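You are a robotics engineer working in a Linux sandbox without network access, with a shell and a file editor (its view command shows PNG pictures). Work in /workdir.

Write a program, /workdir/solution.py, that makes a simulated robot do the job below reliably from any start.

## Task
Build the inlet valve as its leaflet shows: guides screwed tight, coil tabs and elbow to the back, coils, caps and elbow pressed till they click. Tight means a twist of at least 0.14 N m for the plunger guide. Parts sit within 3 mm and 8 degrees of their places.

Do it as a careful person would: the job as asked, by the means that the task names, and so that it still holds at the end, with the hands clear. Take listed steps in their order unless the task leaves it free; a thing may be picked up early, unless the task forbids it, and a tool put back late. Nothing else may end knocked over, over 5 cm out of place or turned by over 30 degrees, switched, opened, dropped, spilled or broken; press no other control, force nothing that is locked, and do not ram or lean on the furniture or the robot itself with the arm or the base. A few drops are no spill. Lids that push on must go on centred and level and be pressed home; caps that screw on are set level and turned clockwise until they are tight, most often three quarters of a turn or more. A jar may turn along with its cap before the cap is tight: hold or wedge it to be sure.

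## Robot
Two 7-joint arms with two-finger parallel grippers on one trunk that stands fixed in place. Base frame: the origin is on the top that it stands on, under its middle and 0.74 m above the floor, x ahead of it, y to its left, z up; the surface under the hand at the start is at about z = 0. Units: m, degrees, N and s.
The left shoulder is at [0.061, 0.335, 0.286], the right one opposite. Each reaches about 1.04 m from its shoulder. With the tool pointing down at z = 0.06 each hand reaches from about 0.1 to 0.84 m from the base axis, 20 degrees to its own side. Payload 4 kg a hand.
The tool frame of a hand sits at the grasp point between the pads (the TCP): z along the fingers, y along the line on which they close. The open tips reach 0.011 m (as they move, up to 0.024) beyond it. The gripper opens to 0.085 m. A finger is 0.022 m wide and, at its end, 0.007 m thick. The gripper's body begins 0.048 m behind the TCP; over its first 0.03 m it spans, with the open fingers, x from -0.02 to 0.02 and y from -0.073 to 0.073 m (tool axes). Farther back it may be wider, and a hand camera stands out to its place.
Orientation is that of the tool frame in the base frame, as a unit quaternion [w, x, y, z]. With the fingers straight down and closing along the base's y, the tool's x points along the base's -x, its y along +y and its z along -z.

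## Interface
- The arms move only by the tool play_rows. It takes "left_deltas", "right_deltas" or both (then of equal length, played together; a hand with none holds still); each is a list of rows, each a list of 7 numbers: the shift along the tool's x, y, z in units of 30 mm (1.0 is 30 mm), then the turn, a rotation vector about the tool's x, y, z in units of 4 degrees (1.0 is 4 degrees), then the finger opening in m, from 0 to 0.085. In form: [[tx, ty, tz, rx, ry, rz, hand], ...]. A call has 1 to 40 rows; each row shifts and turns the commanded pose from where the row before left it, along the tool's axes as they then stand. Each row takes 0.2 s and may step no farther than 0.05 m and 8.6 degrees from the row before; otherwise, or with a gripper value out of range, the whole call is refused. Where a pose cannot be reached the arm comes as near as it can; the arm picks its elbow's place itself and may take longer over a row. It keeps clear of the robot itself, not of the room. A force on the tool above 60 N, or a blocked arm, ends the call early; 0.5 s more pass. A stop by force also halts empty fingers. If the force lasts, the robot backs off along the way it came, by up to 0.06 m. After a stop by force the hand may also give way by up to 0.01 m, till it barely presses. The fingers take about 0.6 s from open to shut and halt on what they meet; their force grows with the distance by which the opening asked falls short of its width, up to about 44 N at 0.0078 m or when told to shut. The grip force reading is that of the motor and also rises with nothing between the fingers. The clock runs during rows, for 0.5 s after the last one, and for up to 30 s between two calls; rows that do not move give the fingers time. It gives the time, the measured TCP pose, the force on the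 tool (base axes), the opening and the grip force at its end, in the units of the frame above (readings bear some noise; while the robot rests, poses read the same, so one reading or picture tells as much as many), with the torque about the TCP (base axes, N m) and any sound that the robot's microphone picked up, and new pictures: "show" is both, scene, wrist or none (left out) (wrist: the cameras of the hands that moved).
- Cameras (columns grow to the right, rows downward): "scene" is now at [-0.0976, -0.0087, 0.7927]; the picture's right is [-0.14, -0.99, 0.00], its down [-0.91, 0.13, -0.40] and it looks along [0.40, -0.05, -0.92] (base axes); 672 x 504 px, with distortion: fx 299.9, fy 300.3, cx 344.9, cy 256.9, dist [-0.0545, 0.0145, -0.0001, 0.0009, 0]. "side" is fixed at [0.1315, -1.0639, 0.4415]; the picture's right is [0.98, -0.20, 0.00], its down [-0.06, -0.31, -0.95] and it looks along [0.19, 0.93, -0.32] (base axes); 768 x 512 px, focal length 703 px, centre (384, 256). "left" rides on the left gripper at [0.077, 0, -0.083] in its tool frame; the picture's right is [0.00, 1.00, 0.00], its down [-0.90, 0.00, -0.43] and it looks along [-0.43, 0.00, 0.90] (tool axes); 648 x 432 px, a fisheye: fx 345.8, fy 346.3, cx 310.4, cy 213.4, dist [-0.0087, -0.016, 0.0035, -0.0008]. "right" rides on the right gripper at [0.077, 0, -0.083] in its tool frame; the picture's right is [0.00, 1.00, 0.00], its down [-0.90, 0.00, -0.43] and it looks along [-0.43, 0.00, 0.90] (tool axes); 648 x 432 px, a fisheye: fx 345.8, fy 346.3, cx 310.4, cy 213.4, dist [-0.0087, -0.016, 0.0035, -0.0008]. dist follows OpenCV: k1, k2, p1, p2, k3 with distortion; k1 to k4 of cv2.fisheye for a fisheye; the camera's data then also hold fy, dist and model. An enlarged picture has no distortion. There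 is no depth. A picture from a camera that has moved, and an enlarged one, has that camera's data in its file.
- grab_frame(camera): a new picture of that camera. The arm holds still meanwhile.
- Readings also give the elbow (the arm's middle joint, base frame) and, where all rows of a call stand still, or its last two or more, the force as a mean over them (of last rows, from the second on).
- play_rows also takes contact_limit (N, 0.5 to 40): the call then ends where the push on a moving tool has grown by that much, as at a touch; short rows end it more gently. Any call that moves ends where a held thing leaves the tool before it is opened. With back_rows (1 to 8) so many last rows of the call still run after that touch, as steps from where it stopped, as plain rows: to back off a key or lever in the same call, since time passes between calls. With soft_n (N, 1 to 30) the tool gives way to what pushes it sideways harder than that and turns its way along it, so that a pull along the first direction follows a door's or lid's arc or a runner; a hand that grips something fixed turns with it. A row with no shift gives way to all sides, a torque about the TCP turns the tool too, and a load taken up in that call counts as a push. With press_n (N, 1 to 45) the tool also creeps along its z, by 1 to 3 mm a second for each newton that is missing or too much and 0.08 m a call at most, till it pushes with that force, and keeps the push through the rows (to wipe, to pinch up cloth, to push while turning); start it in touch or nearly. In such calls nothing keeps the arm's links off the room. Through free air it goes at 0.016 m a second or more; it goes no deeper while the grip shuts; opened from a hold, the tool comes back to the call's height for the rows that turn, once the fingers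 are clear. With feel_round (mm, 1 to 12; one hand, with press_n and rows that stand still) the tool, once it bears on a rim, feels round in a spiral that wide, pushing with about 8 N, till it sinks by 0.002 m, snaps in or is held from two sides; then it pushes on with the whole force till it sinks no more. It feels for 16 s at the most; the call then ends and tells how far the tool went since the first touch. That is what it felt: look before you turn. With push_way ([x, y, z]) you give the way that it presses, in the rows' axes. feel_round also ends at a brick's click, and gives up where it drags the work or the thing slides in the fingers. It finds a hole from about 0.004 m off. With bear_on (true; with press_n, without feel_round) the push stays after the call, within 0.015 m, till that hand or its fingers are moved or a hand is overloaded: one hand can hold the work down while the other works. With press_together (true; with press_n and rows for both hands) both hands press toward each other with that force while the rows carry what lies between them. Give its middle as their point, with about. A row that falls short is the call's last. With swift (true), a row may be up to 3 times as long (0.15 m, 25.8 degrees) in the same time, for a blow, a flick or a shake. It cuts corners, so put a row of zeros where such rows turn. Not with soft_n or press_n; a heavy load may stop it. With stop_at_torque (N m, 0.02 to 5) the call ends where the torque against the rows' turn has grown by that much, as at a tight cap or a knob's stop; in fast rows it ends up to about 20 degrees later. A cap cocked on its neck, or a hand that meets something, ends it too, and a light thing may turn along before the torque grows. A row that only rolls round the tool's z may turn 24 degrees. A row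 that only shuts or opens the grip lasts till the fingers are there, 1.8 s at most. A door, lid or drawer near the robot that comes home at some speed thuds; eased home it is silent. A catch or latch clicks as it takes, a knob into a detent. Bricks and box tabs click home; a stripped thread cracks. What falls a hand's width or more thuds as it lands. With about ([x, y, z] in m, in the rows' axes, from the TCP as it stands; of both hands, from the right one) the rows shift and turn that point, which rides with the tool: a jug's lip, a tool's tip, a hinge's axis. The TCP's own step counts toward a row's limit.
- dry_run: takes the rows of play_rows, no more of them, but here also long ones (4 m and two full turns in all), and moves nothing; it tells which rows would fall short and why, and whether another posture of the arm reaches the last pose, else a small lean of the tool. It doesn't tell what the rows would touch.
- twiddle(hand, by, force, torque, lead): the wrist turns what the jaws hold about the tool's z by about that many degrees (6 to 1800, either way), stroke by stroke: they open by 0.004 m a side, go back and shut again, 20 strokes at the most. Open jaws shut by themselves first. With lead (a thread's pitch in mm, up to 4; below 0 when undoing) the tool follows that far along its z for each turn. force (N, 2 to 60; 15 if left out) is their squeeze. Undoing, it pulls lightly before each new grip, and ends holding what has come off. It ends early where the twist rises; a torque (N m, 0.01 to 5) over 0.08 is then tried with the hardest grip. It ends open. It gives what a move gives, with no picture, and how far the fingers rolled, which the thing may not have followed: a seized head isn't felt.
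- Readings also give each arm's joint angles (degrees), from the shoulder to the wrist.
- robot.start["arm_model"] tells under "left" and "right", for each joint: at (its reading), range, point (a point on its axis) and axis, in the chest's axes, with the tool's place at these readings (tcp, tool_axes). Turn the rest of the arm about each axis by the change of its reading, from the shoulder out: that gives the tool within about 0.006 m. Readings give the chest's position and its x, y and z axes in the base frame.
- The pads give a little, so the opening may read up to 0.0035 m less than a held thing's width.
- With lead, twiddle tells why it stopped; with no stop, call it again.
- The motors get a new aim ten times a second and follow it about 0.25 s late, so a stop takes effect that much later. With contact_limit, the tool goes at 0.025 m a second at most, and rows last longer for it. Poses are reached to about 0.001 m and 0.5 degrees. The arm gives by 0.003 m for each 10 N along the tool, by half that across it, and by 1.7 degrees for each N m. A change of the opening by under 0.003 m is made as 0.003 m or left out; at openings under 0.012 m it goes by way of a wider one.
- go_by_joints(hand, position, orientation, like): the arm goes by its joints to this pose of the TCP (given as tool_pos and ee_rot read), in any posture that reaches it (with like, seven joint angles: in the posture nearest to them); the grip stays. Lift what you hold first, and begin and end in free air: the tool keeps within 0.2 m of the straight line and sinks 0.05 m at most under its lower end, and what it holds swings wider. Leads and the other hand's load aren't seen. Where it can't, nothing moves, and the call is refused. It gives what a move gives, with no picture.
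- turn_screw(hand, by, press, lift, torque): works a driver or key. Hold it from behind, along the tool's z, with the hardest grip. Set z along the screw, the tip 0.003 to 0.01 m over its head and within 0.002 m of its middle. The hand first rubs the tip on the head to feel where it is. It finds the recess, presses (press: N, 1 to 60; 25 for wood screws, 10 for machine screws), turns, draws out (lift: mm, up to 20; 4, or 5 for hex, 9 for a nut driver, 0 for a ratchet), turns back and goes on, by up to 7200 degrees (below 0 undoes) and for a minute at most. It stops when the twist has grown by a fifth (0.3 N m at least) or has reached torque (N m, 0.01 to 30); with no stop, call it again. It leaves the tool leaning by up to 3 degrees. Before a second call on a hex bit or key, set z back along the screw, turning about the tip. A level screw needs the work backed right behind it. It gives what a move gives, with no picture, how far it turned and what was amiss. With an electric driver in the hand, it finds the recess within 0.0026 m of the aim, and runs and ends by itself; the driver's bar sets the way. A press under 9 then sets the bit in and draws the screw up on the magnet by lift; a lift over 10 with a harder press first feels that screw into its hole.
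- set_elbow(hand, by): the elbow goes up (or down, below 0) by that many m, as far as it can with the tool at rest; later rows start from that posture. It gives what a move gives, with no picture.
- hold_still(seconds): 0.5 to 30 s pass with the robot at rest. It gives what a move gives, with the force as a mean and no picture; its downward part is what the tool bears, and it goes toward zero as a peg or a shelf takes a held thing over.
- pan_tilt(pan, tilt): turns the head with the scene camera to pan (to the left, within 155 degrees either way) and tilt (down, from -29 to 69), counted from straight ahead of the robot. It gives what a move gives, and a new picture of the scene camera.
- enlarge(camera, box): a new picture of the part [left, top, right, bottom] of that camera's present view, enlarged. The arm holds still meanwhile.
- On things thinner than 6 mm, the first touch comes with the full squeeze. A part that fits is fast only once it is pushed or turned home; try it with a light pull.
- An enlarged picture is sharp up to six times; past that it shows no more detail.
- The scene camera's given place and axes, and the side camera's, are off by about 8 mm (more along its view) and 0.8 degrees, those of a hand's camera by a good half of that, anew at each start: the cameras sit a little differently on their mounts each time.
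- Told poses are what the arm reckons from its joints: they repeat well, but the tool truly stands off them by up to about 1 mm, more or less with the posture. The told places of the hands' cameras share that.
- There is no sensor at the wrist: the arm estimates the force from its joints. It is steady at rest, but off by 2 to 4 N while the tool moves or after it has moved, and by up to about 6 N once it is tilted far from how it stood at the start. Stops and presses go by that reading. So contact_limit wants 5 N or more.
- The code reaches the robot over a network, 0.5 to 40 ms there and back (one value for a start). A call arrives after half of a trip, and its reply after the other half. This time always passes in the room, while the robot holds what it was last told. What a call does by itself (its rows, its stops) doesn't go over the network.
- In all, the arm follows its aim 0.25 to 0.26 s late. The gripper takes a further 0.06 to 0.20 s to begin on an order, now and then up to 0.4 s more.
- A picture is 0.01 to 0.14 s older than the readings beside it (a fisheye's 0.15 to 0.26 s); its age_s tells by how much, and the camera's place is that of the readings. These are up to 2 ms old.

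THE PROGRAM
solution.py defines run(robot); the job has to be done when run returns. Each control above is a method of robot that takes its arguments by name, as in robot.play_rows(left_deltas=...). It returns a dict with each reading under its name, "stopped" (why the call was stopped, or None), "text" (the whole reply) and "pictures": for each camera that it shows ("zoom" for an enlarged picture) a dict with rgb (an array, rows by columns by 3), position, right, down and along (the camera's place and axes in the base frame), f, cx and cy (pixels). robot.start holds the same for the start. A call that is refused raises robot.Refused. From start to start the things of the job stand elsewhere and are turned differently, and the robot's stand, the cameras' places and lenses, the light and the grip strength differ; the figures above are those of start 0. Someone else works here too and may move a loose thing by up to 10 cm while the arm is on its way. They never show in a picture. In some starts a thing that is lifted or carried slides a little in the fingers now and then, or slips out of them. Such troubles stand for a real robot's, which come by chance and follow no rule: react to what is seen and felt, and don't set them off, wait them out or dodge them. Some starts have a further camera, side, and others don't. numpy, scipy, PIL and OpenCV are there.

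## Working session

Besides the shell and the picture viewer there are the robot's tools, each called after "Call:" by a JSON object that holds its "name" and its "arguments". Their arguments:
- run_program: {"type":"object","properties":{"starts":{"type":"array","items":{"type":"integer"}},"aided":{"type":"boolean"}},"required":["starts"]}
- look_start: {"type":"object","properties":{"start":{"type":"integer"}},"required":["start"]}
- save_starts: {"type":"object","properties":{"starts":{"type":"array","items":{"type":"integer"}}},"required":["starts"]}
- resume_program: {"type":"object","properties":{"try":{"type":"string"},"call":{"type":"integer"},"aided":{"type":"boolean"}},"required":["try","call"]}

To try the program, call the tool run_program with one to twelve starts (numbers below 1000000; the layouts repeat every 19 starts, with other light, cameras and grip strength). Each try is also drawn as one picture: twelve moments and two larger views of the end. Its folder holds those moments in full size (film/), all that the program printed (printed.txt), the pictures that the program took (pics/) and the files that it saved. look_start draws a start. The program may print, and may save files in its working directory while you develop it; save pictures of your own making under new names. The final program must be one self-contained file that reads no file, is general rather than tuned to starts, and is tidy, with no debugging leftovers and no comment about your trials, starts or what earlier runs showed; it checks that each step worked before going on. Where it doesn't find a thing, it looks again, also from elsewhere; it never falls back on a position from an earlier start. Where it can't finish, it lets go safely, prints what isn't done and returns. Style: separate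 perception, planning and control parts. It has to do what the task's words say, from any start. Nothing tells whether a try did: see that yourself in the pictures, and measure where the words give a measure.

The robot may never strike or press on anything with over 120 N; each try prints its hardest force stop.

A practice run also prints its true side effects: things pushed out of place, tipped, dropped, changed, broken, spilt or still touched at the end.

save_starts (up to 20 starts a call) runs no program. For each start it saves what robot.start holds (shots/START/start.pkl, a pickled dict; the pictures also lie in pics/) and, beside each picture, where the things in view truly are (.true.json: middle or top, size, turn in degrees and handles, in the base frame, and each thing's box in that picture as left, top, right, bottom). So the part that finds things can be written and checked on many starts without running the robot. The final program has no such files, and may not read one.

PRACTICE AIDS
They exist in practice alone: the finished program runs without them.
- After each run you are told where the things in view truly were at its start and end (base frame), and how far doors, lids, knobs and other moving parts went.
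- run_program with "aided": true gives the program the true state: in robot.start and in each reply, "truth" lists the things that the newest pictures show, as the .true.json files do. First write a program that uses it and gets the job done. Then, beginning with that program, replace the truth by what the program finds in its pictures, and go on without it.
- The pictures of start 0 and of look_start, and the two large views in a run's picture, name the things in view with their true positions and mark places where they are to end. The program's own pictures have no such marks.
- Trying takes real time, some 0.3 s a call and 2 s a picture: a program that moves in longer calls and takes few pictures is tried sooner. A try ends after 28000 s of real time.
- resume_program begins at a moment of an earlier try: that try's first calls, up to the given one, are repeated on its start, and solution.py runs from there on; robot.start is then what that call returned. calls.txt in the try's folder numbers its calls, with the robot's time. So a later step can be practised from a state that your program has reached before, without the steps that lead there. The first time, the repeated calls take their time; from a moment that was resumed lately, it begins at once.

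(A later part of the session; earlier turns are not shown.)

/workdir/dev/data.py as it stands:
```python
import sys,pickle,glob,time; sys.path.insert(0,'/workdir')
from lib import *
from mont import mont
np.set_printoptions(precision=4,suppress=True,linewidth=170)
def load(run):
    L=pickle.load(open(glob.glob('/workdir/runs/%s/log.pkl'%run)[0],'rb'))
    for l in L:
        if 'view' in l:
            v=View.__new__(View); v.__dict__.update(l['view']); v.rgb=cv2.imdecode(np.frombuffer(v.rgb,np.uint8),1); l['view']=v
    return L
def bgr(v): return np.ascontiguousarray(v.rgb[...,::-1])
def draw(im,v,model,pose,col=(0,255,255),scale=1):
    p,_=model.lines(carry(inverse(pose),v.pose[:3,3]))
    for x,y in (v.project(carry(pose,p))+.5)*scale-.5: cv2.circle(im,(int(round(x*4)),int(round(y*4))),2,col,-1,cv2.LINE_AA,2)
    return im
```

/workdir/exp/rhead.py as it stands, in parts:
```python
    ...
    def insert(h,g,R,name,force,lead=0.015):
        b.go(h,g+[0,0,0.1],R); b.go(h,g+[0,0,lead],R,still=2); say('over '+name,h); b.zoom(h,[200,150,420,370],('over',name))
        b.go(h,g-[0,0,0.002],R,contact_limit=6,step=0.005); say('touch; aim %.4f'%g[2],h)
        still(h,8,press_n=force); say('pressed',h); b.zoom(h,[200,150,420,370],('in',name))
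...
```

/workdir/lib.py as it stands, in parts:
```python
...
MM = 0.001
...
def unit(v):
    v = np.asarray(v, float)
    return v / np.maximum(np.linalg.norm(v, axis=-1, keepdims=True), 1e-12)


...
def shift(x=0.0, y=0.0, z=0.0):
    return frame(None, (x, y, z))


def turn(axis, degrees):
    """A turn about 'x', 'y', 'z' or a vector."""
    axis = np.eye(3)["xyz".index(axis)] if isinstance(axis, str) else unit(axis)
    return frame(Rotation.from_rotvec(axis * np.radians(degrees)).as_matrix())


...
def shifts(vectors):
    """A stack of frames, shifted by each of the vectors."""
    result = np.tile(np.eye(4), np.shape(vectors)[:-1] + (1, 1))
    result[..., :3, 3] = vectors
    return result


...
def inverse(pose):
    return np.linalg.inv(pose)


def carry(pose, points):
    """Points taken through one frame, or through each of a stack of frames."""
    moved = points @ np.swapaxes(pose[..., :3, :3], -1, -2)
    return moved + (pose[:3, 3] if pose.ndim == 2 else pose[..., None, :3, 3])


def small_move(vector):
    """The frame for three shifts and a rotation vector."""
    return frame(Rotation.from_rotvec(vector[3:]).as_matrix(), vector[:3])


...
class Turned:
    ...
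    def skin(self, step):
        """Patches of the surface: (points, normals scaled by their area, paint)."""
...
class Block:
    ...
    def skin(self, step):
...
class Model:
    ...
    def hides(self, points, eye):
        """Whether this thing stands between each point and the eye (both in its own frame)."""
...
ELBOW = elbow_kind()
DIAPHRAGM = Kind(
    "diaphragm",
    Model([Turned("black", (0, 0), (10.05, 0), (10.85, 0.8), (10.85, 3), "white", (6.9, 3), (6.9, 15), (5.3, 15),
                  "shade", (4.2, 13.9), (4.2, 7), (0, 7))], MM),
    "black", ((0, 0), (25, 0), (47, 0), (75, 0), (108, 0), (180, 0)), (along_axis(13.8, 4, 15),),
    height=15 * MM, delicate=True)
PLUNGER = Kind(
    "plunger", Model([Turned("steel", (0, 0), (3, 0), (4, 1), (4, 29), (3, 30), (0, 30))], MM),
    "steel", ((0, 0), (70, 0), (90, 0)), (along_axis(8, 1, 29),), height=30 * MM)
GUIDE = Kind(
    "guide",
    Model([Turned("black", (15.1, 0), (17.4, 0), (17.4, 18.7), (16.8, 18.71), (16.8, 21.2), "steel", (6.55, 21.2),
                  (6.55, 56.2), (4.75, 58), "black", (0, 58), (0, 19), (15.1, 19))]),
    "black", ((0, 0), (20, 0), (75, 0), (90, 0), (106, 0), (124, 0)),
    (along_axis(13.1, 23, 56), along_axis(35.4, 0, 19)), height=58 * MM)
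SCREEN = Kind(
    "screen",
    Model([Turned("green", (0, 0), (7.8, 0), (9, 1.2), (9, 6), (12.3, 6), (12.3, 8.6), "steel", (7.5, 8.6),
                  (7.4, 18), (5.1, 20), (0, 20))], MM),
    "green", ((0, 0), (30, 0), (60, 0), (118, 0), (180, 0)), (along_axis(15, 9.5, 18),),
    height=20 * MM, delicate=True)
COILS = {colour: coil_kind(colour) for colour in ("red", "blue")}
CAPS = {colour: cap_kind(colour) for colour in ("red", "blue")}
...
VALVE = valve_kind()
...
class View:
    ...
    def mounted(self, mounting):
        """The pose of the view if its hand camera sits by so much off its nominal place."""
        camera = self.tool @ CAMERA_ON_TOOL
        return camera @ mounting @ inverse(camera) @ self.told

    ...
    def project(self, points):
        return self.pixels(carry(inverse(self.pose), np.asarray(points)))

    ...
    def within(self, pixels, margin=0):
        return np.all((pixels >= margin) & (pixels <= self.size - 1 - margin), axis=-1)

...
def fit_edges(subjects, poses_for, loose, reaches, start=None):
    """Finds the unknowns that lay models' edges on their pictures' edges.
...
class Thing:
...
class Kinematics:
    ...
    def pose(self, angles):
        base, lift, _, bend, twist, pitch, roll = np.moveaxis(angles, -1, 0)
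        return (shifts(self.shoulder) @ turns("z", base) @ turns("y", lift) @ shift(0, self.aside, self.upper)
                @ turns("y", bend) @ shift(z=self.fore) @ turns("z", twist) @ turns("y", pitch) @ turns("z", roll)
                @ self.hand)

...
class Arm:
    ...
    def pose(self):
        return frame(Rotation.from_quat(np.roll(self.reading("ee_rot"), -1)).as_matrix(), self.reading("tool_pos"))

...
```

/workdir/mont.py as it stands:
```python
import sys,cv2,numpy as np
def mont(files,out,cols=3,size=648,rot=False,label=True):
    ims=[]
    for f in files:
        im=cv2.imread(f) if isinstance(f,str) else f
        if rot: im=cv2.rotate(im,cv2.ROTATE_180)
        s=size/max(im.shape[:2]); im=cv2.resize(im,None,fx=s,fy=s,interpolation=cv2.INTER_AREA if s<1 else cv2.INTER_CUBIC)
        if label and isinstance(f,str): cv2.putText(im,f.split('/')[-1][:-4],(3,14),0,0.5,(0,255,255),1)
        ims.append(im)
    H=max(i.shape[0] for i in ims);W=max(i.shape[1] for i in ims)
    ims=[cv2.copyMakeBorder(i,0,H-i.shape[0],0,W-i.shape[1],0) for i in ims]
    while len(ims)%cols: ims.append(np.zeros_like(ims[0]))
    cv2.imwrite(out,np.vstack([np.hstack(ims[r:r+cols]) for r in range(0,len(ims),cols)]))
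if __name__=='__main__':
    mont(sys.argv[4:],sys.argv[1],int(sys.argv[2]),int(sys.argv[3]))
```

Call:
{"name": "run_program", "arguments": {"starts": [19,21,23,26,30,32,35,36], "aided": true}}

```text
start 19: the program ran to its end; ended at 119 s after 64 calls; force stops 0; side effects: none; picture: runs/019_start19/film.png
truly, at the start (base frame, m): valve diaphragm middle [0.273, 0.237, 0.019], turned -95.0 degrees; steel plunger middle [0.16, -0.281, 0.015], turned 48.0 degrees; filter screen middle [0.308, 0.066, 0.021], turned -56.0 degrees; valve diaphragm middle [0.362, -0.375, 0.019], turned 84.0 degrees; steel plunger middle [0.329, 0.266, 0.026], turned -127.0 degrees; filter screen middle [0.308, -0.409, 0.021], turned -177.0 degrees; plunger guide middle [0.119, 0.158, 0.014], turned 165.0 degrees; red coil middle [0.22, -0.393, 0.027], turned 109.0 degrees; red dust cap middle [0.254, 0.081, 0.028], turned 127.0 degrees; plunger guide middle [0.261, -0.227, 0.025], turned -69.0 degrees; blue coil middle [0.328, 0.209, 0.027], turned 95.0 degrees; blue dust cap middle [0.374, -0.148, 0.028], turned -80.0 degrees; outlet elbow middle [0.404, -0.092, 0.02], turned 104.0 degrees; valve leaflet middle [0.62, -0.374, 0.133], turned -89.0 degrees; valve body middle [0.271, -0.08, 0.034], turned -90.0 degrees; valve job board middle [0.341, -0.08, 0.017], turned -90.0 degrees
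truly, at the end (base frame, m): valve diaphragm middle [0.273, 0.237, 0.019], turned -95.0 degrees; steel plunger middle [0.16, -0.281, 0.015], turned 48.0 degrees; filter screen middle [0.308, 0.066, 0.021], turned -56.0 degrees; valve diaphragm middle [0.362, -0.375, 0.019], turned 84.0 degrees; steel plunger middle [0.329, 0.266, 0.026], turned -127.0 degrees; filter screen middle [0.308, -0.409, 0.021], turned -177.0 degrees; plunger guide middle [0.119, 0.158, 0.014], turned 165.0 degrees; red coil middle [0.22, -0.393, 0.027], turned 109.0 degrees; red dust cap middle [0.254, 0.081, 0.028], turned 127.0 degrees; plunger guide middle [0.261, -0.227, 0.025], turned -69.0 degrees; blue coil middle [0.328, 0.209, 0.027], turned 95.0 degrees; blue dust cap middle [0.374, -0.148, 0.028], turned -80.0 degrees; outlet elbow middle [0.404, -0.092, 0.02], turned 104.0 degrees; valve leaflet middle [0.62, -0.374, 0.133], turned -89.0 degrees

start 21: the program crashed; ended at 10 s after 2 calls; force stops 0; side effects: none; picture: runs/019_start21/film.png
truly, at the start (base frame, m): valve diaphragm middle [0.137, 0.24, 0.008], turned -95.0 degrees; steel plunger middle [0.149, 0.035, 0.015], turned 160.0 degrees; filter screen middle [0.433, 0.241, 0.021], turned -36.0 degrees; valve diaphragm middle [0.367, -0.092, 0.019], turned -50.0 degrees; steel plunger middle [0.29, 0.403, 0.026], turned -8.0 degrees; filter screen middle [0.335, -0.262, 0.021], turned 90.0 degrees; plunger guide middle [0.161, 0.151, 0.014], turned 113.0 degrees; red coil middle [0.276, -0.059, 0.027], turned -166.0 degrees; red dust cap middle [0.237, 0.211, 0.028], turned -80.0 degrees; plunger guide middle [0.107, -0.136, 0.014], turned 22.0 degrees; blue coil middle [0.432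, 0.058, 0.027], turned 117.0 degrees; blue dust cap middle [0.286, -0.178, 0.028], turned -42.0 degrees; outlet elbow middle [0.398, 0.141, 0.02], turned -120.0 degrees; valve leaflet middle [0.62, -0.196, 0.133], turned -90.0 degrees; valve job board middle [0.341, 0.07, 0.017], turned -90.0 degrees; valve body middle [0.271, 0.07, 0.034], turned -90.0 degrees
truly, at the end (base frame, m): valve diaphragm middle [0.137, 0.24, 0.008], turned -95.0 degrees; steel plunger middle [0.149, 0.035, 0.015], turned 160.0 degrees; filter screen middle [0.433, 0.241, 0.021], turned -36.0 degrees; valve diaphragm middle [0.367, -0.092, 0.019], turned -50.0 degrees; steel plunger middle [0.29, 0.403, 0.026], turned -8.0 degrees; filter screen middle [0.335, -0.262, 0.021], turned 90.0 degrees; plunger guide middle [0.161, 0.151, 0.014], turned 113.0 degrees; red coil middle [0.276, -0.059, 0.027], turned -166.0 degrees; red dust cap middle [0.237, 0.211, 0.028], turned -80.0 degrees; plunger guide middle [0.107, -0.136, 0.014], turned 22.0 degrees; blue coil middle [0.432, 0.058, 0.027], turned 117.0 degrees; blue dust cap middle [0.286, -0.178, 0.028], turned -42.0 degrees; outlet elbow middle [0.398, 0.141, 0.02], turned -120.0 degrees
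Traceback (most recent call last):
  File "solution.py", line 961, in run
    arm.travel(bench, vantages(arm, bench, target, 0.34, 15)[0])
                      ~~~~~~~~~~~~~~~~~~~~~~~~~~~~~~~~~~~~~~^^^
IndexError: index 0 is out of bounds for axis 0 with size 0

start 23: the program ran to its end; ended at 115 s after 71 calls; force stops 0; side effects: none; picture: runs/019_start23/film.png
truly, at the start (base frame, m): valve diaphragm middle [0.174, 0.175, 0.013], turned -89.0 degrees; steel plunger middle [0.233, 0.069, 0.026], turned 141.0 degrees; filter screen middle [0.331, 0.229, 0.021], turned 74.0 degrees; valve diaphragm middle [0.288, -0.344, 0.019], turned 66.0 degrees; steel plunger middle [0.37, 0.022, 0.026], turned -159.0 degrees; filter screen middle [0.425, -0.195, 0.021], turned 79.0 degrees; plunger guide middle [0.141, 0.248, 0.014], turned 127.0 degrees; red coil middle [0.15, -0.217, 0.016], turned 119.0 degrees; red dust cap middle [0.14, -0.09, 0.017], turned -8.0 degrees; plunger guide middle [0.144, -0.42, 0.014], turned 152.0 degrees; blue coil middle [0.406, -0.034, 0.027], turned -59.0 degrees; blue dust cap middle [0.365, -0.392, 0.028], turned -89.0 degrees; outlet elbow middle [0.399, 0.122, 0.02], turned 131.0 degrees; valve leaflet middle [0.615, -0.328, 0.133], turned -91.0 degrees; valve body middle [0.271, -0.08, 0.034], turned -90.0 degrees; valve job board middle [0.341, -0.08, 0.017], turned -90.0 degrees
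truly, at the end (base frame, m): valve diaphragm middle [0.174, 0.175, 0.013], turned -89.0 degrees; steel plunger middle [0.233, 0.069, 0.026], turned 141.0 degrees; filter screen middle [0.331, 0.229, 0.021], turned 74.0 degrees; valve diaphragm middle [0.288, -0.344, 0.019], turned 66.0 degrees; steel plunger middle [0.37, 0.022, 0.026], turned -159.0 degrees; filter screen middle [0.425, -0.195, 0.021], turned 79.0 degrees; plunger guide middle [0.141, 0.248, 0.014], turned 127.0 degrees; red coil middle [0.15, -0.217, 0.016], turned 119.0 degrees; red dust cap middle [0.14, -0.09, 0.017], turned -8.0 degrees; plunger guide middle [0.144, -0.42, 0.014], turned 152.0 degrees; blue coil middle [0.406, -0.034, 0.027], turned -59.0 degrees; blue dust cap middle [0.365, -0.392, 0.028], turned -89.0 degrees; outlet elbow middle [0.399, 0.122, 0.02], turned 131.0 degrees; valve leaflet middle [0.615, -0.328, 0.133], turned -91.0 degrees

start 26: the program ran to its end; ended at 125 s after 70 calls; force stops 0; side effects: none; picture: runs/019_start26/film.png
truly, at the start (base frame, m): valve diaphragm middle [0.13, -0.019, 0.008], turned -164.0 degrees; steel plunger middle [0.222, -0.263, 0.026], turned -127.0 degrees; filter screen middle [0.407, -0.013, 0.021], turned -130.0 degrees; valve diaphragm middle [0.372, -0.312, 0.019], turned 13.0 degrees; steel plunger middle [0.462, 0.063, 0.026], turned -178.0 degrees; filter screen middle [0.335, -0.221, 0.021], turned -47.0 degrees; plunger guide middle [0.142, 0.199, 0.014], turned -152.0 degrees; red coil middle [0.152, -0.342, 0.016], turned -139.0 degrees; red dust cap middle [0.185, 0.253, 0.028], turned -115.0 degrees; plunger guide middle [0.138, -0.16, 0.014], turned -109.0 degrees; blue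 coil middle [0.386, 0.165, 0.027], turned 41.0 degrees; blue dust cap middle [0.287, -0.396, 0.028], turned 113.0 degrees; outlet elbow middle [0.376, -0.071, 0.02], turned -106.0 degrees; valve leaflet middle [0.621, -0.342, 0.133], turned -91.0 degrees; valve job board middle [0.341, -0.08, 0.017], turned -90.0 degrees; valve body middle [0.271, -0.08, 0.034], turned -90.0 degrees
truly, at the end (base frame, m): valve diaphragm middle [0.13, -0.019, 0.008], turned -164.0 degrees; steel plunger middle [0.222, -0.263, 0.026], turned -127.0 degrees; filter screen middle [0.407, -0.013, 0.021], turned -130.0 degrees; valve diaphragm middle [0.372, -0.312, 0.019], turned 13.0 degrees; steel plunger middle [0.462, 0.063, 0.026], turned -178.0 degrees; filter screen middle [0.335, -0.221, 0.021], turned -47.0 degrees; plunger guide middle [0.142, 0.199, 0.014], turned -152.0 degrees; red coil middle [0.152, -0.342, 0.016], turned -139.0 degrees; red dust cap middle [0.185, 0.253, 0.028], turned -115.0 degrees; plunger guide middle [0.138, -0.16, 0.014], turned -109.0 degrees; blue coil middle [0.386, 0.165, 0.027], turned 41.0 degrees; blue dust cap middle [0.287, -0.396, 0.028], turned 113.0 degrees; outlet elbow middle [0.376, -0.071, 0.02], turned -106.0 degrees; valve leaflet middle [0.621, -0.342, 0.133], turned -91.0 degrees

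start 30: the program ran to its end; ended at 114 s after 71 calls; force stops 0; side effects: none; picture: runs/019_start30/film.png
truly, at the start (base frame, m): valve diaphragm middle [0.144, 0.312, 0.008], turned 26.0 degrees; steel plunger middle [0.265, 0.231, 0.026], turned -42.0 degrees; filter screen middle [0.401, 0.195, 0.021], turned 5.0 degrees; valve diaphragm middle [0.365, -0.115, 0.019], turned -77.0 degrees; steel plunger middle [0.349, 0.353, 0.026], turned -100.0 degrees; filter screen middle [0.3, -0.085, 0.021], turned -173.0 degrees; plunger guide middle [0.125, 0.07, 0.014], turned 158.0 degrees; red coil middle [0.275, -0.17, 0.027], turned 93.0 degrees; red dust cap middle [0.153, 0.383, 0.016], turned 91.0 degrees; plunger guide middle [0.141, -0.021, 0.014], turned -67.0 degrees; blue coil middle [0.438, 0.111, 0.027], turned -50.0 degrees; blue dust cap middle [0.351, -0.232, 0.028], turned 167.0 degrees; outlet elbow middle [0.412, 0.046, 0.02], turned -161.0 degrees; valve body middle [0.271, 0.07, 0.034], turned -90.0 degrees; valve leaflet middle [0.621, -0.179, 0.133], turned -90.0 degrees; valve job board middle [0.341, 0.07, 0.017], turned -90.0 degrees
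truly, at the end (base frame, m): valve diaphragm middle [0.144, 0.312, 0.008], turned 26.0 degrees; steel plunger middle [0.265, 0.231, 0.026], turned -42.0 degrees; filter screen middle [0.401, 0.195, 0.021], turned 5.0 degrees; valve diaphragm middle [0.365, -0.115, 0.019], turned -77.0 degrees; steel plunger middle [0.349, 0.353, 0.026], turned -100.0 degrees; filter screen middle [0.3, -0.085, 0.021], turned -173.0 degrees; plunger guide middle [0.125, 0.07, 0.014], turned 158.0 degrees; red coil middle [0.275, -0.17, 0.027], turned 93.0 degrees; red dust cap middle [0.153, 0.383, 0.016], turned 91.0 degrees; plunger guide middle [0.141, -0.021, 0.014], turned -67.0 degrees; blue coil middle [0.438, 0.111, 0.027], turned -50.0 degrees; blue dust cap middle [0.351, -0.232, 0.028], turned 167.0 degrees; outlet elbow middle [0.412, 0.046, 0.02], turned -161.0 degrees

start 32: the program ran to its end; ended at 109 s after 63 calls; force stops 0; side effects: none; picture: runs/019_start32/film.png
truly, at the start (base frame, m): valve diaphragm middle [0.217, 0.212, 0.019], turned -103.0 degrees; steel plunger middle [0.152, 0.087, 0.015], turned 105.0 degrees; filter screen middle [0.366, 0.267, 0.021], turned -23.0 degrees; valve diaphragm middle [0.305, -0.228, 0.019], turned -96.0 degrees; steel plunger middle [0.383, 0.199, 0.026], turned -151.0 degrees; filter screen middle [0.306, -0.32, 0.021], turned -51.0 degrees; plunger guide middle [0.172, 0.334, 0.018], turned -55.0 degrees; red coil middle [0.235, -0.194, 0.027], turned -108.0 degrees; red dust cap middle [0.134, -0.045, 0.017], turned 148.0 degrees; plunger guide middle [0.171, -0.24, 0.018], turned 147.0 degrees; blue coil middle [0.358, 0.35, 0.027], turned 10.0 degrees; blue dust cap middle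 [0.353, -0.242, 0.028], turned 18.0 degrees; outlet elbow middle [0.427, 0.194, 0.02], turned -97.0 degrees; valve leaflet middle [0.611, -0.25, 0.133], turned -90.0 degrees; valve job board middle [0.341, 0.02, 0.017], turned -90.0 degrees; valve body middle [0.271, 0.02, 0.034], turned -90.0 degrees
truly, at the end (base frame, m): valve diaphragm middle [0.217, 0.212, 0.019], turned -103.0 degrees; steel plunger middle [0.152, 0.087, 0.015], turned 105.0 degrees; filter screen middle [0.366, 0.267, 0.021], turned -23.0 degrees; valve diaphragm middle [0.305, -0.228, 0.019], turned -96.0 degrees; steel plunger middle [0.383, 0.199, 0.026], turned -151.0 degrees; filter screen middle [0.306, -0.32, 0.021], turned -51.0 degrees; plunger guide middle [0.172, 0.334, 0.018], turned -55.0 degrees; red coil middle [0.235, -0.194, 0.027], turned -108.0 degrees; red dust cap middle [0.134, -0.045, 0.017], turned 148.0 degrees; plunger guide middle [0.171, -0.24, 0.018], turned 147.0 degrees; blue coil middle [0.358, 0.35, 0.027], turned 10.0 degrees; blue dust cap middle [0.353, -0.242, 0.028], turned 18.0 degrees; outlet elbow middle [0.427, 0.194, 0.02], turned -97.0 degrees; valve leaflet middle [0.611, -0.25, 0.133], turned -90.0 degrees

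start 35: the program ran to its end; ended at 117 s after 64 calls; force stops 0; side effects: none; picture: runs/019_start35/film.png
truly, at the start (base frame, m): valve diaphragm middle [0.203, -0.113, 0.019], turned 93.0 degrees; steel plunger middle [0.131, 0.099, 0.015], turned 21.0 degrees; filter screen middle [0.383, 0.039, 0.021], turned 162.0 degrees; valve diaphragm middle [0.339, -0.304, 0.019], turned 0.0 degrees; steel plunger middle [0.334, 0.232, 0.026], turned -70.0 degrees; filter screen middle [0.31, -0.168, 0.021], turned -73.0 degrees; plunger guide middle [0.116, 0.188, 0.014], turned 63.0 degrees; red coil middle [0.237, -0.303, 0.027], turned -61.0 degrees; red dust cap middle [0.279, 0.145, 0.028], turned -21.0 degrees; plunger guide middle [0.142, -0.112, 0.014], turned -138.0 degrees; blue coil middle [0.314, 0.319, 0.027], turned 166.0 degrees; blue dust cap middle [0.433, -0.05, 0.028], turned -42.0 degrees; outlet elbow middle [0.376, 0.293, 0.02], turned -47.0 degrees; valve leaflet middle [0.616, -0.226, 0.133], turned -89.0 degrees; valve job board middle [0.341, 0.02, 0.017], turned -90.0 degrees; valve body middle [0.271, 0.02, 0.034], turned -90.0 degrees
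truly, at the end (base frame, m): valve diaphragm middle [0.203, -0.113, 0.019], turned 93.0 degrees; steel plunger middle [0.131, 0.099, 0.015], turned 21.0 degrees; filter screen middle [0.383, 0.039, 0.021], turned 162.0 degrees; valve diaphragm middle [0.339, -0.304, 0.019], turned 0.0 degrees; steel plunger middle [0.334, 0.232, 0.026], turned -70.0 degrees; filter screen middle [0.31, -0.168, 0.021], turned -73.0 degrees; plunger guide middle [0.116, 0.188, 0.014], turned 63.0 degrees; red coil middle [0.237, -0.303, 0.027], turned -61.0 degrees; red dust cap middle [0.279, 0.145, 0.028], turned -21.0 degrees; plunger guide middle [0.142, -0.112, 0.014], turned -138.0 degrees; blue coil middle [0.314, 0.319, 0.027], turned 166.0 degrees; blue dust cap middle [0.433, -0.05, 0.028], turned -42.0 degrees; outlet elbow middle [0.376, 0.293, 0.02], turned -47.0 degrees; valve leaflet middle [0.616, -0.226, 0.133], turned -89.0 degrees

start 36: the program ran to its end; ended at 107 s after 66 calls; force stops 0; side effects: none; picture: runs/019_start36/film.png
truly, at the start (base frame, m): valve diaphragm middle [0.136, 0.191, 0.008], turned -83.0 degrees; steel plunger middle [0.128, -0.096, 0.015], turned 137.0 degrees; filter screen middle [0.455, 0.04, 0.021], turned -62.0 degrees; valve diaphragm middle [0.296, -0.416, 0.019], turned -91.0 degrees; steel plunger middle [0.318, 0.132, 0.026], turned 73.0 degrees; filter screen middle [0.339, -0.409, 0.021], turned -147.0 degrees; plunger guide middle [0.243, 0.248, 0.027], turned 82.0 degrees; red coil middle [0.148, -0.213, 0.016], turned 101.0 degrees; red dust cap middle [0.237, 0.059, 0.028], turned 171.0 degrees; plunger guide middle [0.285, -0.262, 0.025], turned -38.0 degrees; blue coil middle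 [0.415, -0.069, 0.027], turned 124.0 degrees; blue dust cap middle [0.394, -0.276, 0.028], turned 60.0 degrees; outlet elbow middle [0.323, 0.24, 0.02], turned -176.0 degrees; valve leaflet middle [0.611, -0.35, 0.133], turned -90.0 degrees; valve job board middle [0.341, -0.08, 0.017], turned -90.0 degrees; valve body middle [0.271, -0.08, 0.034], turned -90.0 degrees
truly, at the end (base frame, m): valve diaphragm middle [0.136, 0.191, 0.008], turned -83.0 degrees; steel plunger middle [0.128, -0.096, 0.015], turned 137.0 degrees; filter screen middle [0.455, 0.04, 0.021], turned -62.0 degrees; valve diaphragm middle [0.296, -0.416, 0.019], turned -91.0 degrees; steel plunger middle [0.318, 0.132, 0.026], turned 73.0 degrees; filter screen middle [0.339, -0.409, 0.021], turned -147.0 degrees; plunger guide middle [0.243, 0.248, 0.027], turned 82.0 degrees; red coil middle [0.148, -0.213, 0.016], turned 101.0 degrees; red dust cap middle [0.237, 0.059, 0.028], turned 171.0 degrees; plunger guide middle [0.285, -0.262, 0.025], turned -38.0 degrees; blue coil middle [0.415, -0.069, 0.027], turned 124.0 degrees; blue dust cap middle [0.394, -0.276, 0.028], turned 60.0 degrees; outlet elbow middle [0.323, 0.24, 0.02], turned -176.0 degrees; valve leaflet middle [0.611, -0.35, 0.133], turned -90.0 degrees
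```

```bash
cd /workdir; python3 - <<'E'
import sys; sys.path.insert(0,'dev')
from data import *
ims=[]
for r in sorted(glob.glob('runs/019*')):
    L=load(r[5:]); T=[l for l in L if l['tag']=='tile']
    ims+=[bgr(T[i]['view']) for i in (0,3,6)]
mont(ims,'pics/a.png',6,330)
E
```

```text
Traceback (most recent call last):
  File "<stdin>", line 6, in <module>
IndexError: list index out of range
```

View /workdir/pics/a.png

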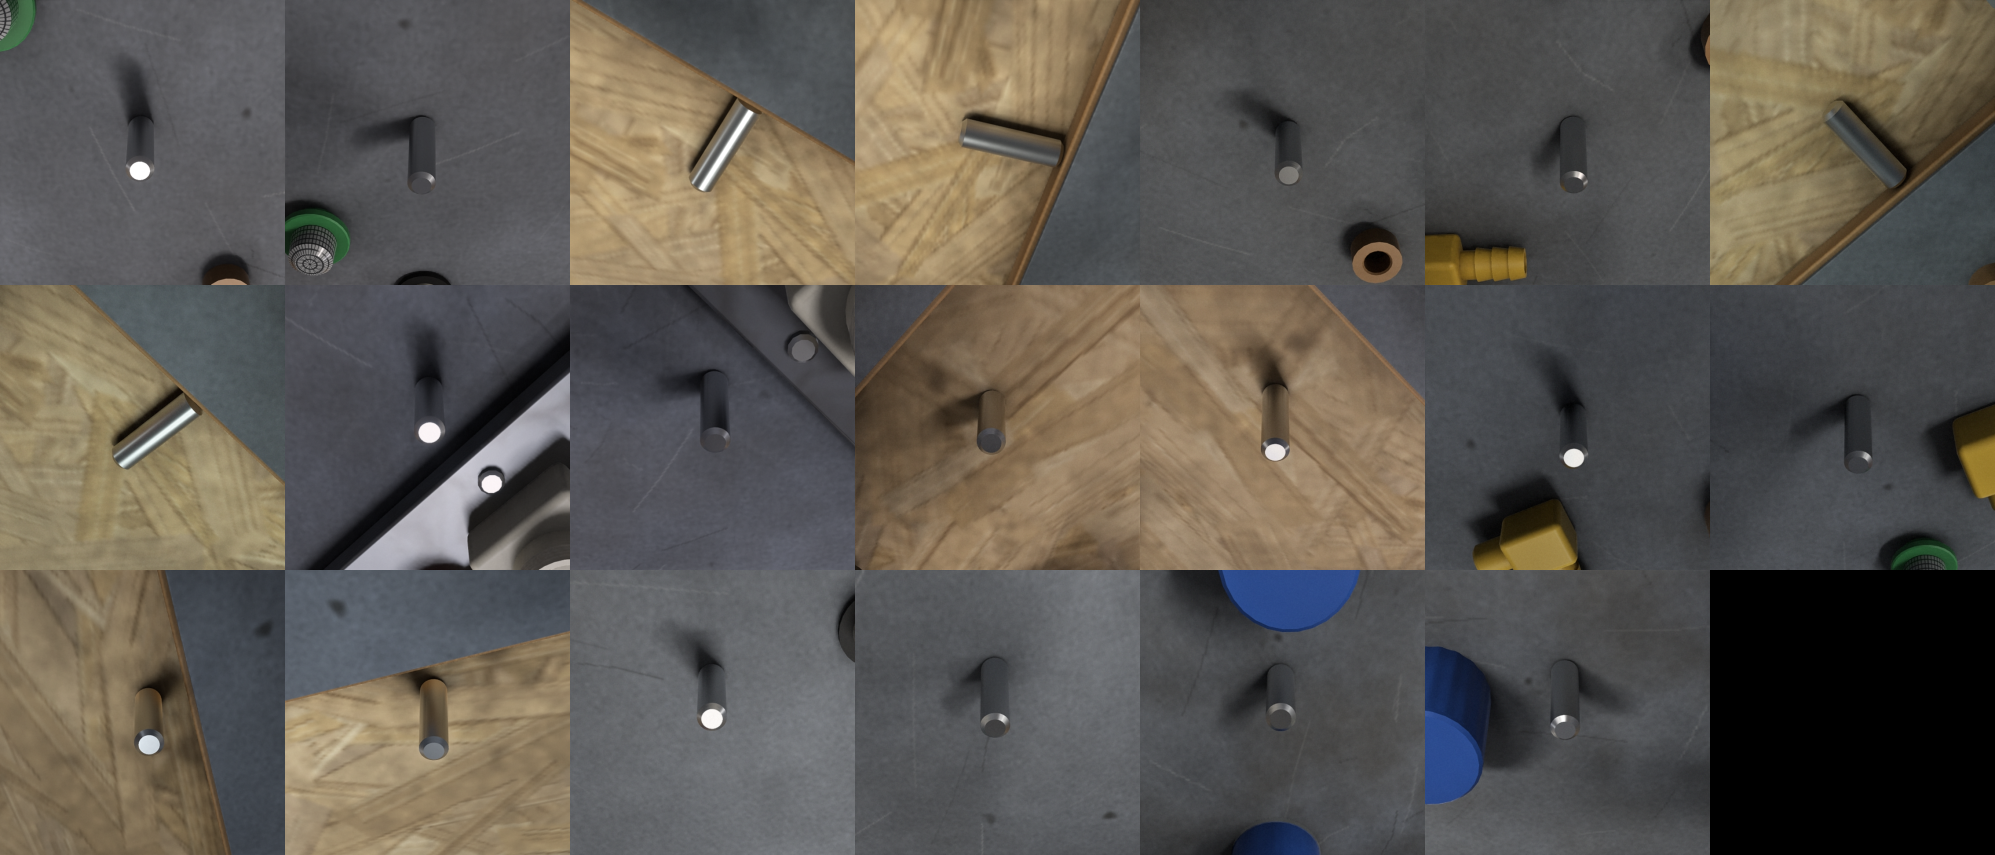

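```bash
cd /workdir; rm -rf runs/019_start21; cat > dev/t_cal.py <<'E'
import sys; sys.path.insert(0,'dev')
from data import *
def calibrate(views, valve):
    def placed(u): return valve.pose @ small_move(np.array([*u[:3], 0, 0, u[3]]))
    def poses_for(u): return [inverse(view.mounted(small_move(u[4:]))) @ placed(u) for view in views]
    loose = [5*MM,5*MM,1*MM,0.05]+[4*MM]*3+[0.01]*3
    u,s=fit_edges([(v,valve.kind.model) for v in views],poses_for,loose,np.array([9,6,4,2.5,1.5,1])*MM)
    return u,s
out={}
for r in ['017_start1']+sorted(x[5:] for x in glob.glob('runs/01[89]*')):
    L=load(r); T=L[0]['truth']; c=[t for t in T if t['name']=='valve body'][0]['centre']
    for side in ('left','right'):
        V=[l['view'] for l in L if l['tag']=='valve' and l['side']==side]
        t0=time.time(); u,s=calibrate(V,Thing(VALVE,shift(c[0],c[1],0.011)))
        print(r,side,(u[:3]*1000).round(1),np.degrees(u[3]).round(2),(u[4:7]*1000).round(1),np.degrees(u[7:]).round(2),s.round(2),round(time.time()-t0,1))
        out[r,side]=small_move(u[4:])
pickle.dump(out,open('dev/mount.pkl','wb'))
E
python3 dev/t_cal.py
```

```text
017_start1 left [ 0.7 -0.6  0. ] 0.25 [ 2.5 -1.3 -5.8] [-0.45 -0.17 -0.51] [0.61 0.62 0.64] 0.6
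017_start1 right [ 0.2  0.4 -0.1] -0.07 [-4.7  0.2  3.6] [-0.23  0.42 -0.4 ] [0.65 0.62 0.52] 0.6
018_start10 left [ 0.4  0.2 -2.1] -0.58 [-0.3 -1.2 -2.3] [-0.35 -0.51  0.54] [0.66 0.55 0.59] 0.5
018_start10 right [-0.  -1.1  1.5] -0.58 [0.5 0.2 3.4] [ 0.01 -0.52  0.43] [0.69 0.59 0.59] 0.5
018_start15 left [ 0.7 -0.1 -1.7] 0.49 [-0.9  1.3  0.6] [-0.03 -0.01 -0.59] [0.6  0.52 0.56] 0.6
018_start15 right [ 1.   0.4 -1.4] 0.64 [-1.2  1.7  6.9] [-0.67  0.46 -0.14] [0.67 0.59 0.56] 0.6
018_start6 left [ 0.4  0.3 -0. ] -0.14 [-1.3  4.1  8.2] [-0.45  0.05  0.41] [0.63 0.61 0.61] 0.6
018_start6 right [0.1 1.1 0.2] -0.19 [ 1.2  3.7 -1.2] [-0.11  0.04  0.41] [0.65 0.67 0.54] 0.6
018_start9 left [-0.4 -0.6 -1. ] -0.17 [-1.6 -1.1 -7.8] [-0.6   0.01  0.23] [0.67 0.57 0.58] 0.6
018_start9 right [ 0.7 -0.8 -0.8] -0.6 [-2.7  1.3  3.4] [ 0.42 -0.31  0.27] [0.67 0.57 0.56] 0.6
019_start19 left [-0.5  0.3 -0.5] 0.65 [-1.2 -1.3 -2.9] [-0.23 -0.02 -0.16] [0.65 0.7  0.57] 0.6
019_start19 right [-1.   0.4  2.1] 0.19 [-1.7  0.7 -6.8] [-0.52 -0.35 -0.22] [0.61 0.43 0.46] 0.6
019_start23 left [ 0.4  0.6 -0.2] 0.85 [-3.3 -2.9  2.4] [ 0.12  0.6  -0.54] [0.62 0.52 0.56] 0.5
019_start23 right [0.7 1.1 0.8] -0.2 [ 0.3 -2.7  2.3] [-0.67 -0.09 -0.72] [0.69 0.48 0.55] 0.6
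019_start26 left [ 0.6 -0.3 -2.2] 0.3 [-2.5 -2.4  0.9] [0.03 0.39 0.12] [0.61 0.53 0.6 ] 0.6
019_start26 right [-0.8  1.   1.4] 0.42 [-5.7 -2.1  1.9] [-0.5   0.28 -0.18] [0.61 0.54 0.51] 0.6
019_start30 left [-0.8  0.8 -0.8] 0.4 [-2.1 -1.8 -1.1] [-0.1   0.3  -0.15] [0.64 0.55 0.59] 0.6
019_start30 right [-0.4 -0.3 -2.7] -0.24 [-2.7 -6.5 -4.5] [-0.21 -0.43  0.37] [0.65 0.34 0.61] 0.6
019_start32 left [ 0.8 -0.2 -3.3] 0.3 [-0.6 -2.5 12.7] [-0.39 -0.13 -0.69] [0.62 0.54 0.6 ] 0.6
019_start32 right [-0.5  0.7 -0.3] -0.34 [2.2 1.2 4.6] [-0.42 -0.13 -0.24] [0.69 0.56 0.58] 0.6
019_start35 left [0.2 0.6 0.1] 0.6 [-3.   1.9 -0.9] [-0.08  0.43 -0.06] [0.62 0.59 0.54] 0.6
019_start35 right [ 0.7  1.6 -2.8] -0.32 [ 4.  -2.7  7.4] [-0.09 -0.24  0.11] [0.67 0.55 0.58] 0.6
019_start36 left [ 0.3  0.4 -0.8] 0.57 [-3.6  1.7 -0.1] [-0.2   0.11 -0.15] [0.58 0.58 0.49] 0.6
019_start36 right [ 0.3  1.4 -0.4] 0.23 [ 5.2 -2.6  3.3] [-0.22 -0.5   0.4 ] [0.67 0.53 0.55] 0.6
```

```bash
cd /workdir; sed -i 's/loose = \[5\*MM,5\*MM,1\*MM,0.05\]/loose = [5*MM,5*MM,0.02*MM,0.05]/' dev/t_cal.py; python3 dev/t_cal.py | awk 'NR%3==0'; cat >> dev/data.py <<'E'
MOUNT=pickle.load(open('/workdir/dev/mount.pkl','rb'))
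RUNS=sorted({k[0] for k in MOUNT})
def loadc(run):
    L=load(run)
    for l in L:
        if 'view' in l: l['view'].pose=l['view'].mounted(MOUNT[run,l['side']])
    return L
def rect(v,x0,x1,y0,y1,z,cell):
    g=np.stack(np.broadcast_arrays(np.arange(x1,x0,-cell)[:,None],np.arange(y1,y0,-cell),z),-1)
    return cv2.remap(bgr(v),v.project(g).astype(np.float32),None,cv2.INTER_LINEAR)
E
python3 - <<'E'
import sys; sys.path.insert(0,'dev')
from data import *
ims=[]
for r in ('019_start19','019_start32'):
  L=loadc(r); b=[t for t in L[0]['truth'] if 'board' in t['name']][0]['centre']; T=[l['view'] for l in L if l['tag']=='tile']
  for i,(sx,sy) in ((0,(-1,1)),(1,(1,1)),(4,(-1,-1)),(5,(1,-1))):
    cx,cy=b[0]+sx*.16,b[1]+sy*.37
    z=0.033 if r.endswith('19') else 0.011
    im=rect(T[i],cx-.04,cx+.04,cy-.04,cy+.04,z,0.0002)
    for k in range(0,400,50): cv2.line(im,(k,195),(k,205),(0,0,255)); cv2.line(im,(195,k),(205,k),(0,0,255))
    ims.append(im)
mont(ims,'pics/a.png',4,400)
E
```

```text
018_start10 left [ 0.5 -0.2 -0. ] -0.71 [ 0.3 -0.3 -3.8] [-0.44 -0.67  0.61] [0.63 0.48 0.53] 0.5
018_start15 right [ 0.9  0.6 -0. ] 0.7 [-1.1  2.7  5.8] [-0.65  0.45 -0.21] [0.66 0.58 0.53] 0.5
018_start9 left [-0.5 -0.7 -0. ] -0.2 [-1.5 -0.6 -8.5] [-0.62 -0.03  0.25] [0.67 0.55 0.57] 0.6
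019_start19 right [-0.8  0.7  0. ] -0.35 [-1.5 -0.7 -5.1] [-0.52 -0.53  0.27] [0.59 0.38 0.46] 0.5
019_start26 left [ 0.5 -0.1 -0. ] 0.41 [-2.7 -1.5 -0.7] [-0.08  0.48 -0.01] [0.57 0.46 0.57] 0.5
019_start30 right [-0.5 -0.8 -0. ] -0.27 [-2.7 -4.8 -6.8] [-0.22 -0.44  0.41] [0.67 0.26 0.62] 0.5
019_start35 left [0.2 0.6 0. ] 0.58 [-2.9  1.8 -0.8] [-0.08  0.42 -0.04] [0.62 0.59 0.54] 0.5
019_start36 right [ 0.3  1.3 -0. ] 0.24 [ 5.2 -2.3  3. ] [-0.21 -0.5   0.39] [0.67 0.52 0.55] 0.5
```

View /workdir/pics/a.png

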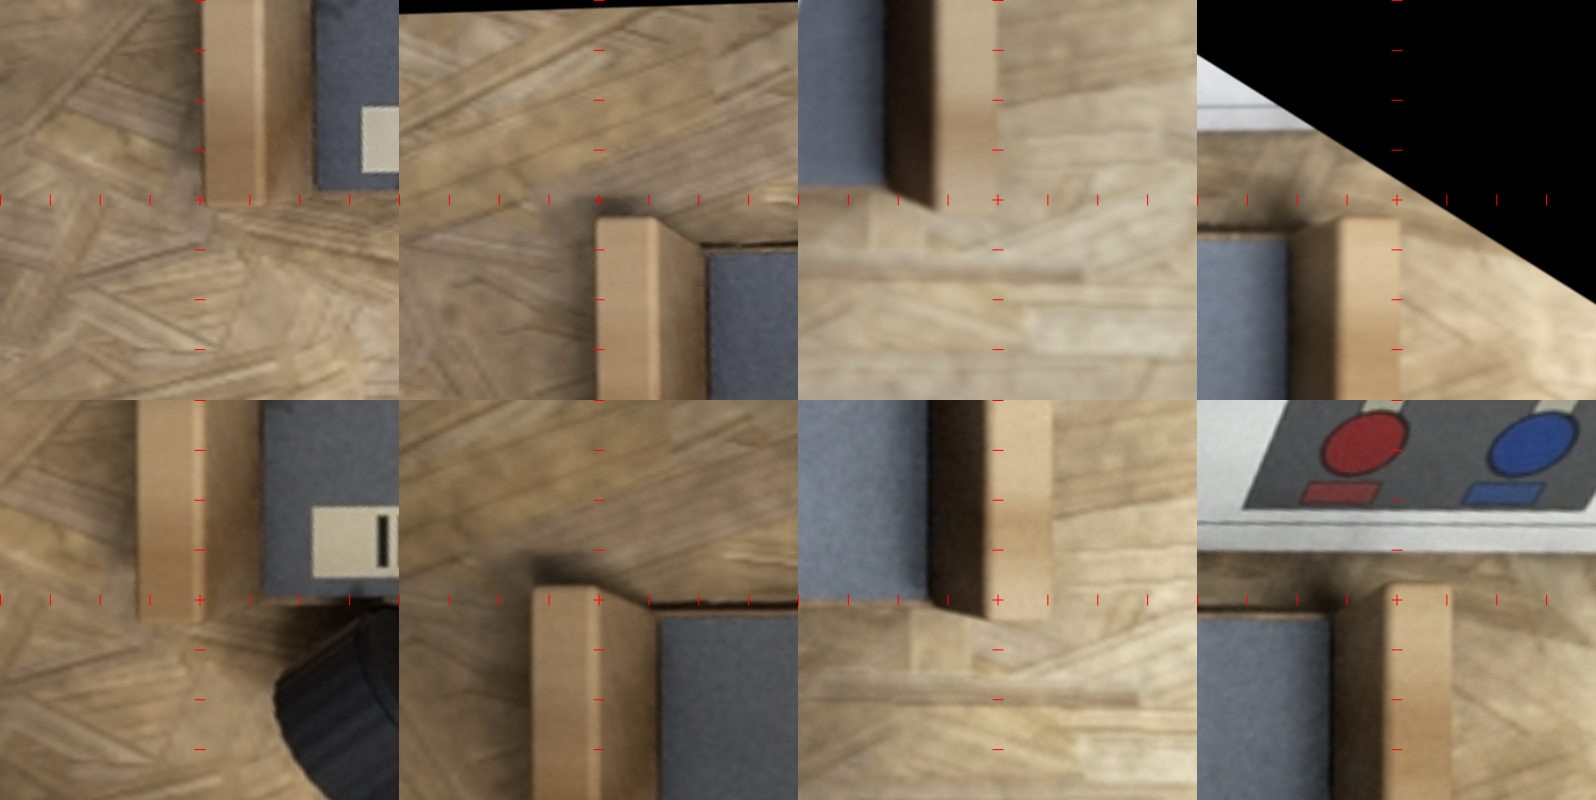

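```bash
cd /workdir; cat >> dev/data.py <<'E'
NAMES={'valve diaphragm':DIAPHRAGM,'steel plunger':PLUNGER,'filter screen':SCREEN,'plunger guide':GUIDE,'red coil':COILS['red'],'blue coil':COILS['blue'],'red dust cap':CAPS['red'],'blue dust cap':CAPS['blue'],'outlet elbow':ELBOW,'valve body':VALVE}
def true_pose(t):
    """pose from the truth, where it can be told (else None)"""
    k=NAMES[t['name']]; c=np.array(t['centre'])
    if k is VALVE: return shift(c[0],c[1],0.011)@turn('z',t['yaw']+90)
    if t['tilt']==0:
        R=turn('z',t['yaw']+90); off=np.array([0.007 if 'coil' in t['name'] else 0,0,k.height/2])
        p=shifts(c)@R@shifts(-off); p[2,3]=t['foot_top_z'][0]; return p
    if k is GUIDE: return shifts(c)@turn('z',t['yaw'])@turn('y',t['tilt'])@shift(z=-k.height/2)
def box_centre(th):
    p=th.kind.model.skin(2*MM)[0]; return carry(th.pose,(p.min(0)+p.max(0))/2)
E
cat > dev/t_col.py <<'E'
import sys; sys.path.insert(0,'dev')
from data import *
import collections
S=collections.defaultdict(list); err=[]
for r in RUNS:
    L=loadc(r); T=L[0]['truth']; b=[t for t in T if 'board' in t['name']][0]['centre']
    for l in L:
        if l['tag']!='tile': continue
        v=l['view']; tones=np.log(cv2.GaussianBlur(v.rgb,(0,0),1).astype(np.float32)+8)
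        g=np.stack(np.meshgrid(np.arange(-.15,.15,.005),np.arange(-.35,.35,.005),[0.011]),-1).reshape(-1,3)+[b[0],b[1],0]
        px=v.project(g); px=px[v.within(px,2)].astype(int); m=tones[px[:,1],px[:,0]]; ref=np.median(m,0)
        def add(name,px):
            px=px[v.within(px,2)].round().astype(int); t=tones[px[:,1],px[:,0]]-ref
            S[name].append(np.stack([t.mean(1),t[:,0]-t[:,1],t[:,1]-t[:,2]],1))
        add('mat',px); S['ref'].append(np.array([[ref.mean(),ref[0]-ref[1],ref[1]-ref[2]]]))
        g=np.stack(np.meshgrid(np.arange(.1,.17,.005),np.arange(-.25,.25,.005),[0.0]),-1).reshape(-1,3); add('wood',v.project(g))
        for t in T:
            if t['name'] not in NAMES or true_pose(t) is None: continue
            k=NAMES[t['name']]; P=true_pose(t)
            if not v.within(v.project(P[:3,3]),60): continue
            u,s=fit_edges([(v,k.model)],lambda u:[inverse(v.pose)@shift(u[0],u[1])@P],[3*MM]*2,np.array([4,2,1])*MM)
            if k is not GUIDE: err.append((P[0,3],P[1,3],*(u*1000),s[0],l['side']=='left'))
            S['sup '+k.name].append(np.array([[s[0]]*3]))
            P=shift(u[0],u[1])@P; p,n,pa=k.model.skin(2*MM); e=carry(inverse(P),v.pose[:3,3])
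            ok=(np.sum(unit(n)*unit(e-p),1)>0.3); ok[ok]=~k.model.hides(p[ok],e)
            for a in set(pa): add(k.name.split()[-1]+' '+a,v.project(carry(P,p[ok&(pa==a)])))
for k in sorted(S):
    a=np.vstack(S[k]); 
    if len(a): print('%-18s %6d'%(k,len(a)),*[np.percentile(a[:,i],[5,25,50,75,95]).round(2) for i in range(1 if k.startswith('sup') else 3)])
e=np.array(err); 
for lo,hi in((.1,.2),(.2,.3),(.3,.4),(.4,.5)):
    m=(e[:,0]>lo)&(e[:,0]<hi); print(lo,m.sum(),e[m,2:4].mean(0).round(2),e[m,2:4].std(0).round(2))
E
python3 dev/t_col.py
```

```text
cap blue             4369 [-0.93 -0.18 -0.01  0.13  0.32] [-0.48 -0.37 -0.28 -0.22 -0.16] [-0.58 -0.52 -0.45 -0.39 -0.3 ]
cap red              4240 [-1.21 -0.55 -0.32 -0.22  0.29] [0.59 0.9  1.06 1.14 1.19] [0.04 0.09 0.12 0.14 0.22]
coil blue            1493 [-1.08 -0.83 -0.55 -0.32 -0.11] [-0.49 -0.41 -0.33 -0.23 -0.1 ] [-0.6  -0.56 -0.51 -0.43 -0.23]
coil red             1970 [-1.45 -1.21 -1.01 -0.45  0.11] [0.26 0.65 0.84 1.   1.1 ] [0.01 0.05 0.07 0.11 0.26]
coil shade           1282 [-2.18 -2.01 -1.71 -0.96 -0.13] [-0.5  -0.1   0.07  0.45  1.07] [-0.68 -0.46 -0.02  0.07  0.18]
coil steel           7945 [-0.76 -0.02  0.14  0.43  0.88] [-0.03  0.01  0.02  0.04  0.23] [-0.09  0.03  0.05  0.06  0.16]
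diaphragm black      1928 [-1.99 -1.3  -1.02 -0.8   0.12] [-0.02  0.01  0.03  0.05  0.14] [-0.01  0.03  0.06  0.09  0.17]
diaphragm shade       859 [-0.91 -0.53 -0.12  0.13  0.38] [0.03 0.04 0.04 0.05 0.07] [0.09 0.11 0.12 0.14 0.17]
diaphragm white      2004 [-0.64  0.17  0.54  0.71  0.78] [0.02 0.03 0.04 0.05 0.06] [0.05 0.08 0.09 0.1  0.12]
guide black         13279 [-2.02 -1.21 -0.88 -0.47  0.32] [-0.01  0.02  0.05  0.16  0.21] [-0.03  0.01  0.04  0.25  0.33]
guide steel          4096 [-0.66 -0.29 -0.04  0.23  0.47] [-0.    0.02  0.05  0.16  0.19] [-0.01  0.02  0.06  0.26  0.32]
mat                224756 [-0.52 -0.09  0.    0.07  0.32] [-0.02 -0.01  0.    0.01  0.05] [-0.02 -0.01  0.    0.01  0.13]
plunger steel        1804 [-0.65 -0.46 -0.3  -0.01  0.6 ] [-0.03 -0.01  0.01  0.03  0.18] [-0.03 -0.01  0.01  0.04  0.29]
ref                    96 [4.37 4.48 4.56 4.63 4.75] [-0.09 -0.06 -0.03 -0.01  0.01] [-0.1  -0.07 -0.04 -0.02  0.01]
screen green         3469 [-1.25 -0.58 -0.31 -0.12  0.12] [-0.63 -0.55 -0.47 -0.37 -0.18] [0.2  0.34 0.41 0.46 0.52]
screen steel         3212 [-0.95 -0.17  0.07  0.21  0.54] [-0.25 -0.04  0.    0.01  0.03] [0.02 0.03 0.05 0.08 0.24]
sup blue cap           15 [0.53 0.57 0.6  0.63 0.67]
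sup blue coil          18 [0.51 0.56 0.61 0.65 0.7 ]
sup diaphragm          37 [0.55 0.61 0.64 0.66 0.69]
sup guide              32 [0.07 0.09 0.24 0.46 0.5 ]
sup plunger            39 [0.33 0.39 0.48 0.53 0.58]
sup red cap            13 [0.53 0.58 0.63 0.64 0.75]
sup red coil           17 [0.45 0.51 0.56 0.62 0.65]
sup screen             39 [0.53 0.57 0.6  0.63 0.68]
sup valve              23 [0.44 0.48 0.52 0.53 0.62]
valve blue           1682 [-1.57 -1.15 -0.55 -0.16  0.21] [-0.39 -0.29 -0.21 -0.11  0.03] [-0.57 -0.49 -0.42 -0.28  0.06]
valve red            1449 [-1.51 -0.93 -0.47 -0.25  0.3 ] [0.16 0.51 0.85 0.96 1.06] [0.03 0.09 0.12 0.14 0.17]
valve shade          7735 [-1.12 -0.41  0.05  0.39  0.61] [0.03 0.04 0.05 0.06 0.09] [0.12 0.14 0.15 0.18 0.24]
valve steel         45037 [-0.87 -0.34 -0.13  0.16  0.65] [-0.03 -0.    0.01  0.02  0.07] [-0.03  0.    0.01  0.03  0.07]
valve white         29897 [-0.62  0.08  0.42  0.62  0.74] [0.02 0.04 0.05 0.05 0.07] [0.08 0.12 0.13 0.14 0.16]
wood                35924 [-0.61  0.07  0.35  0.47  0.6 ] [0.11 0.16 0.18 0.19 0.22] [0.11 0.27 0.3  0.32 0.35]
0.1 29 [-0.63  0.58] [1.43 0.99]
0.2 71 [-0.84  0.56] [1.23 1.14]
0.3 75 [-0.6   0.21] [1.21 0.93]
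0.4 23 [-0.12  0.57] [0.87 1.13]
```

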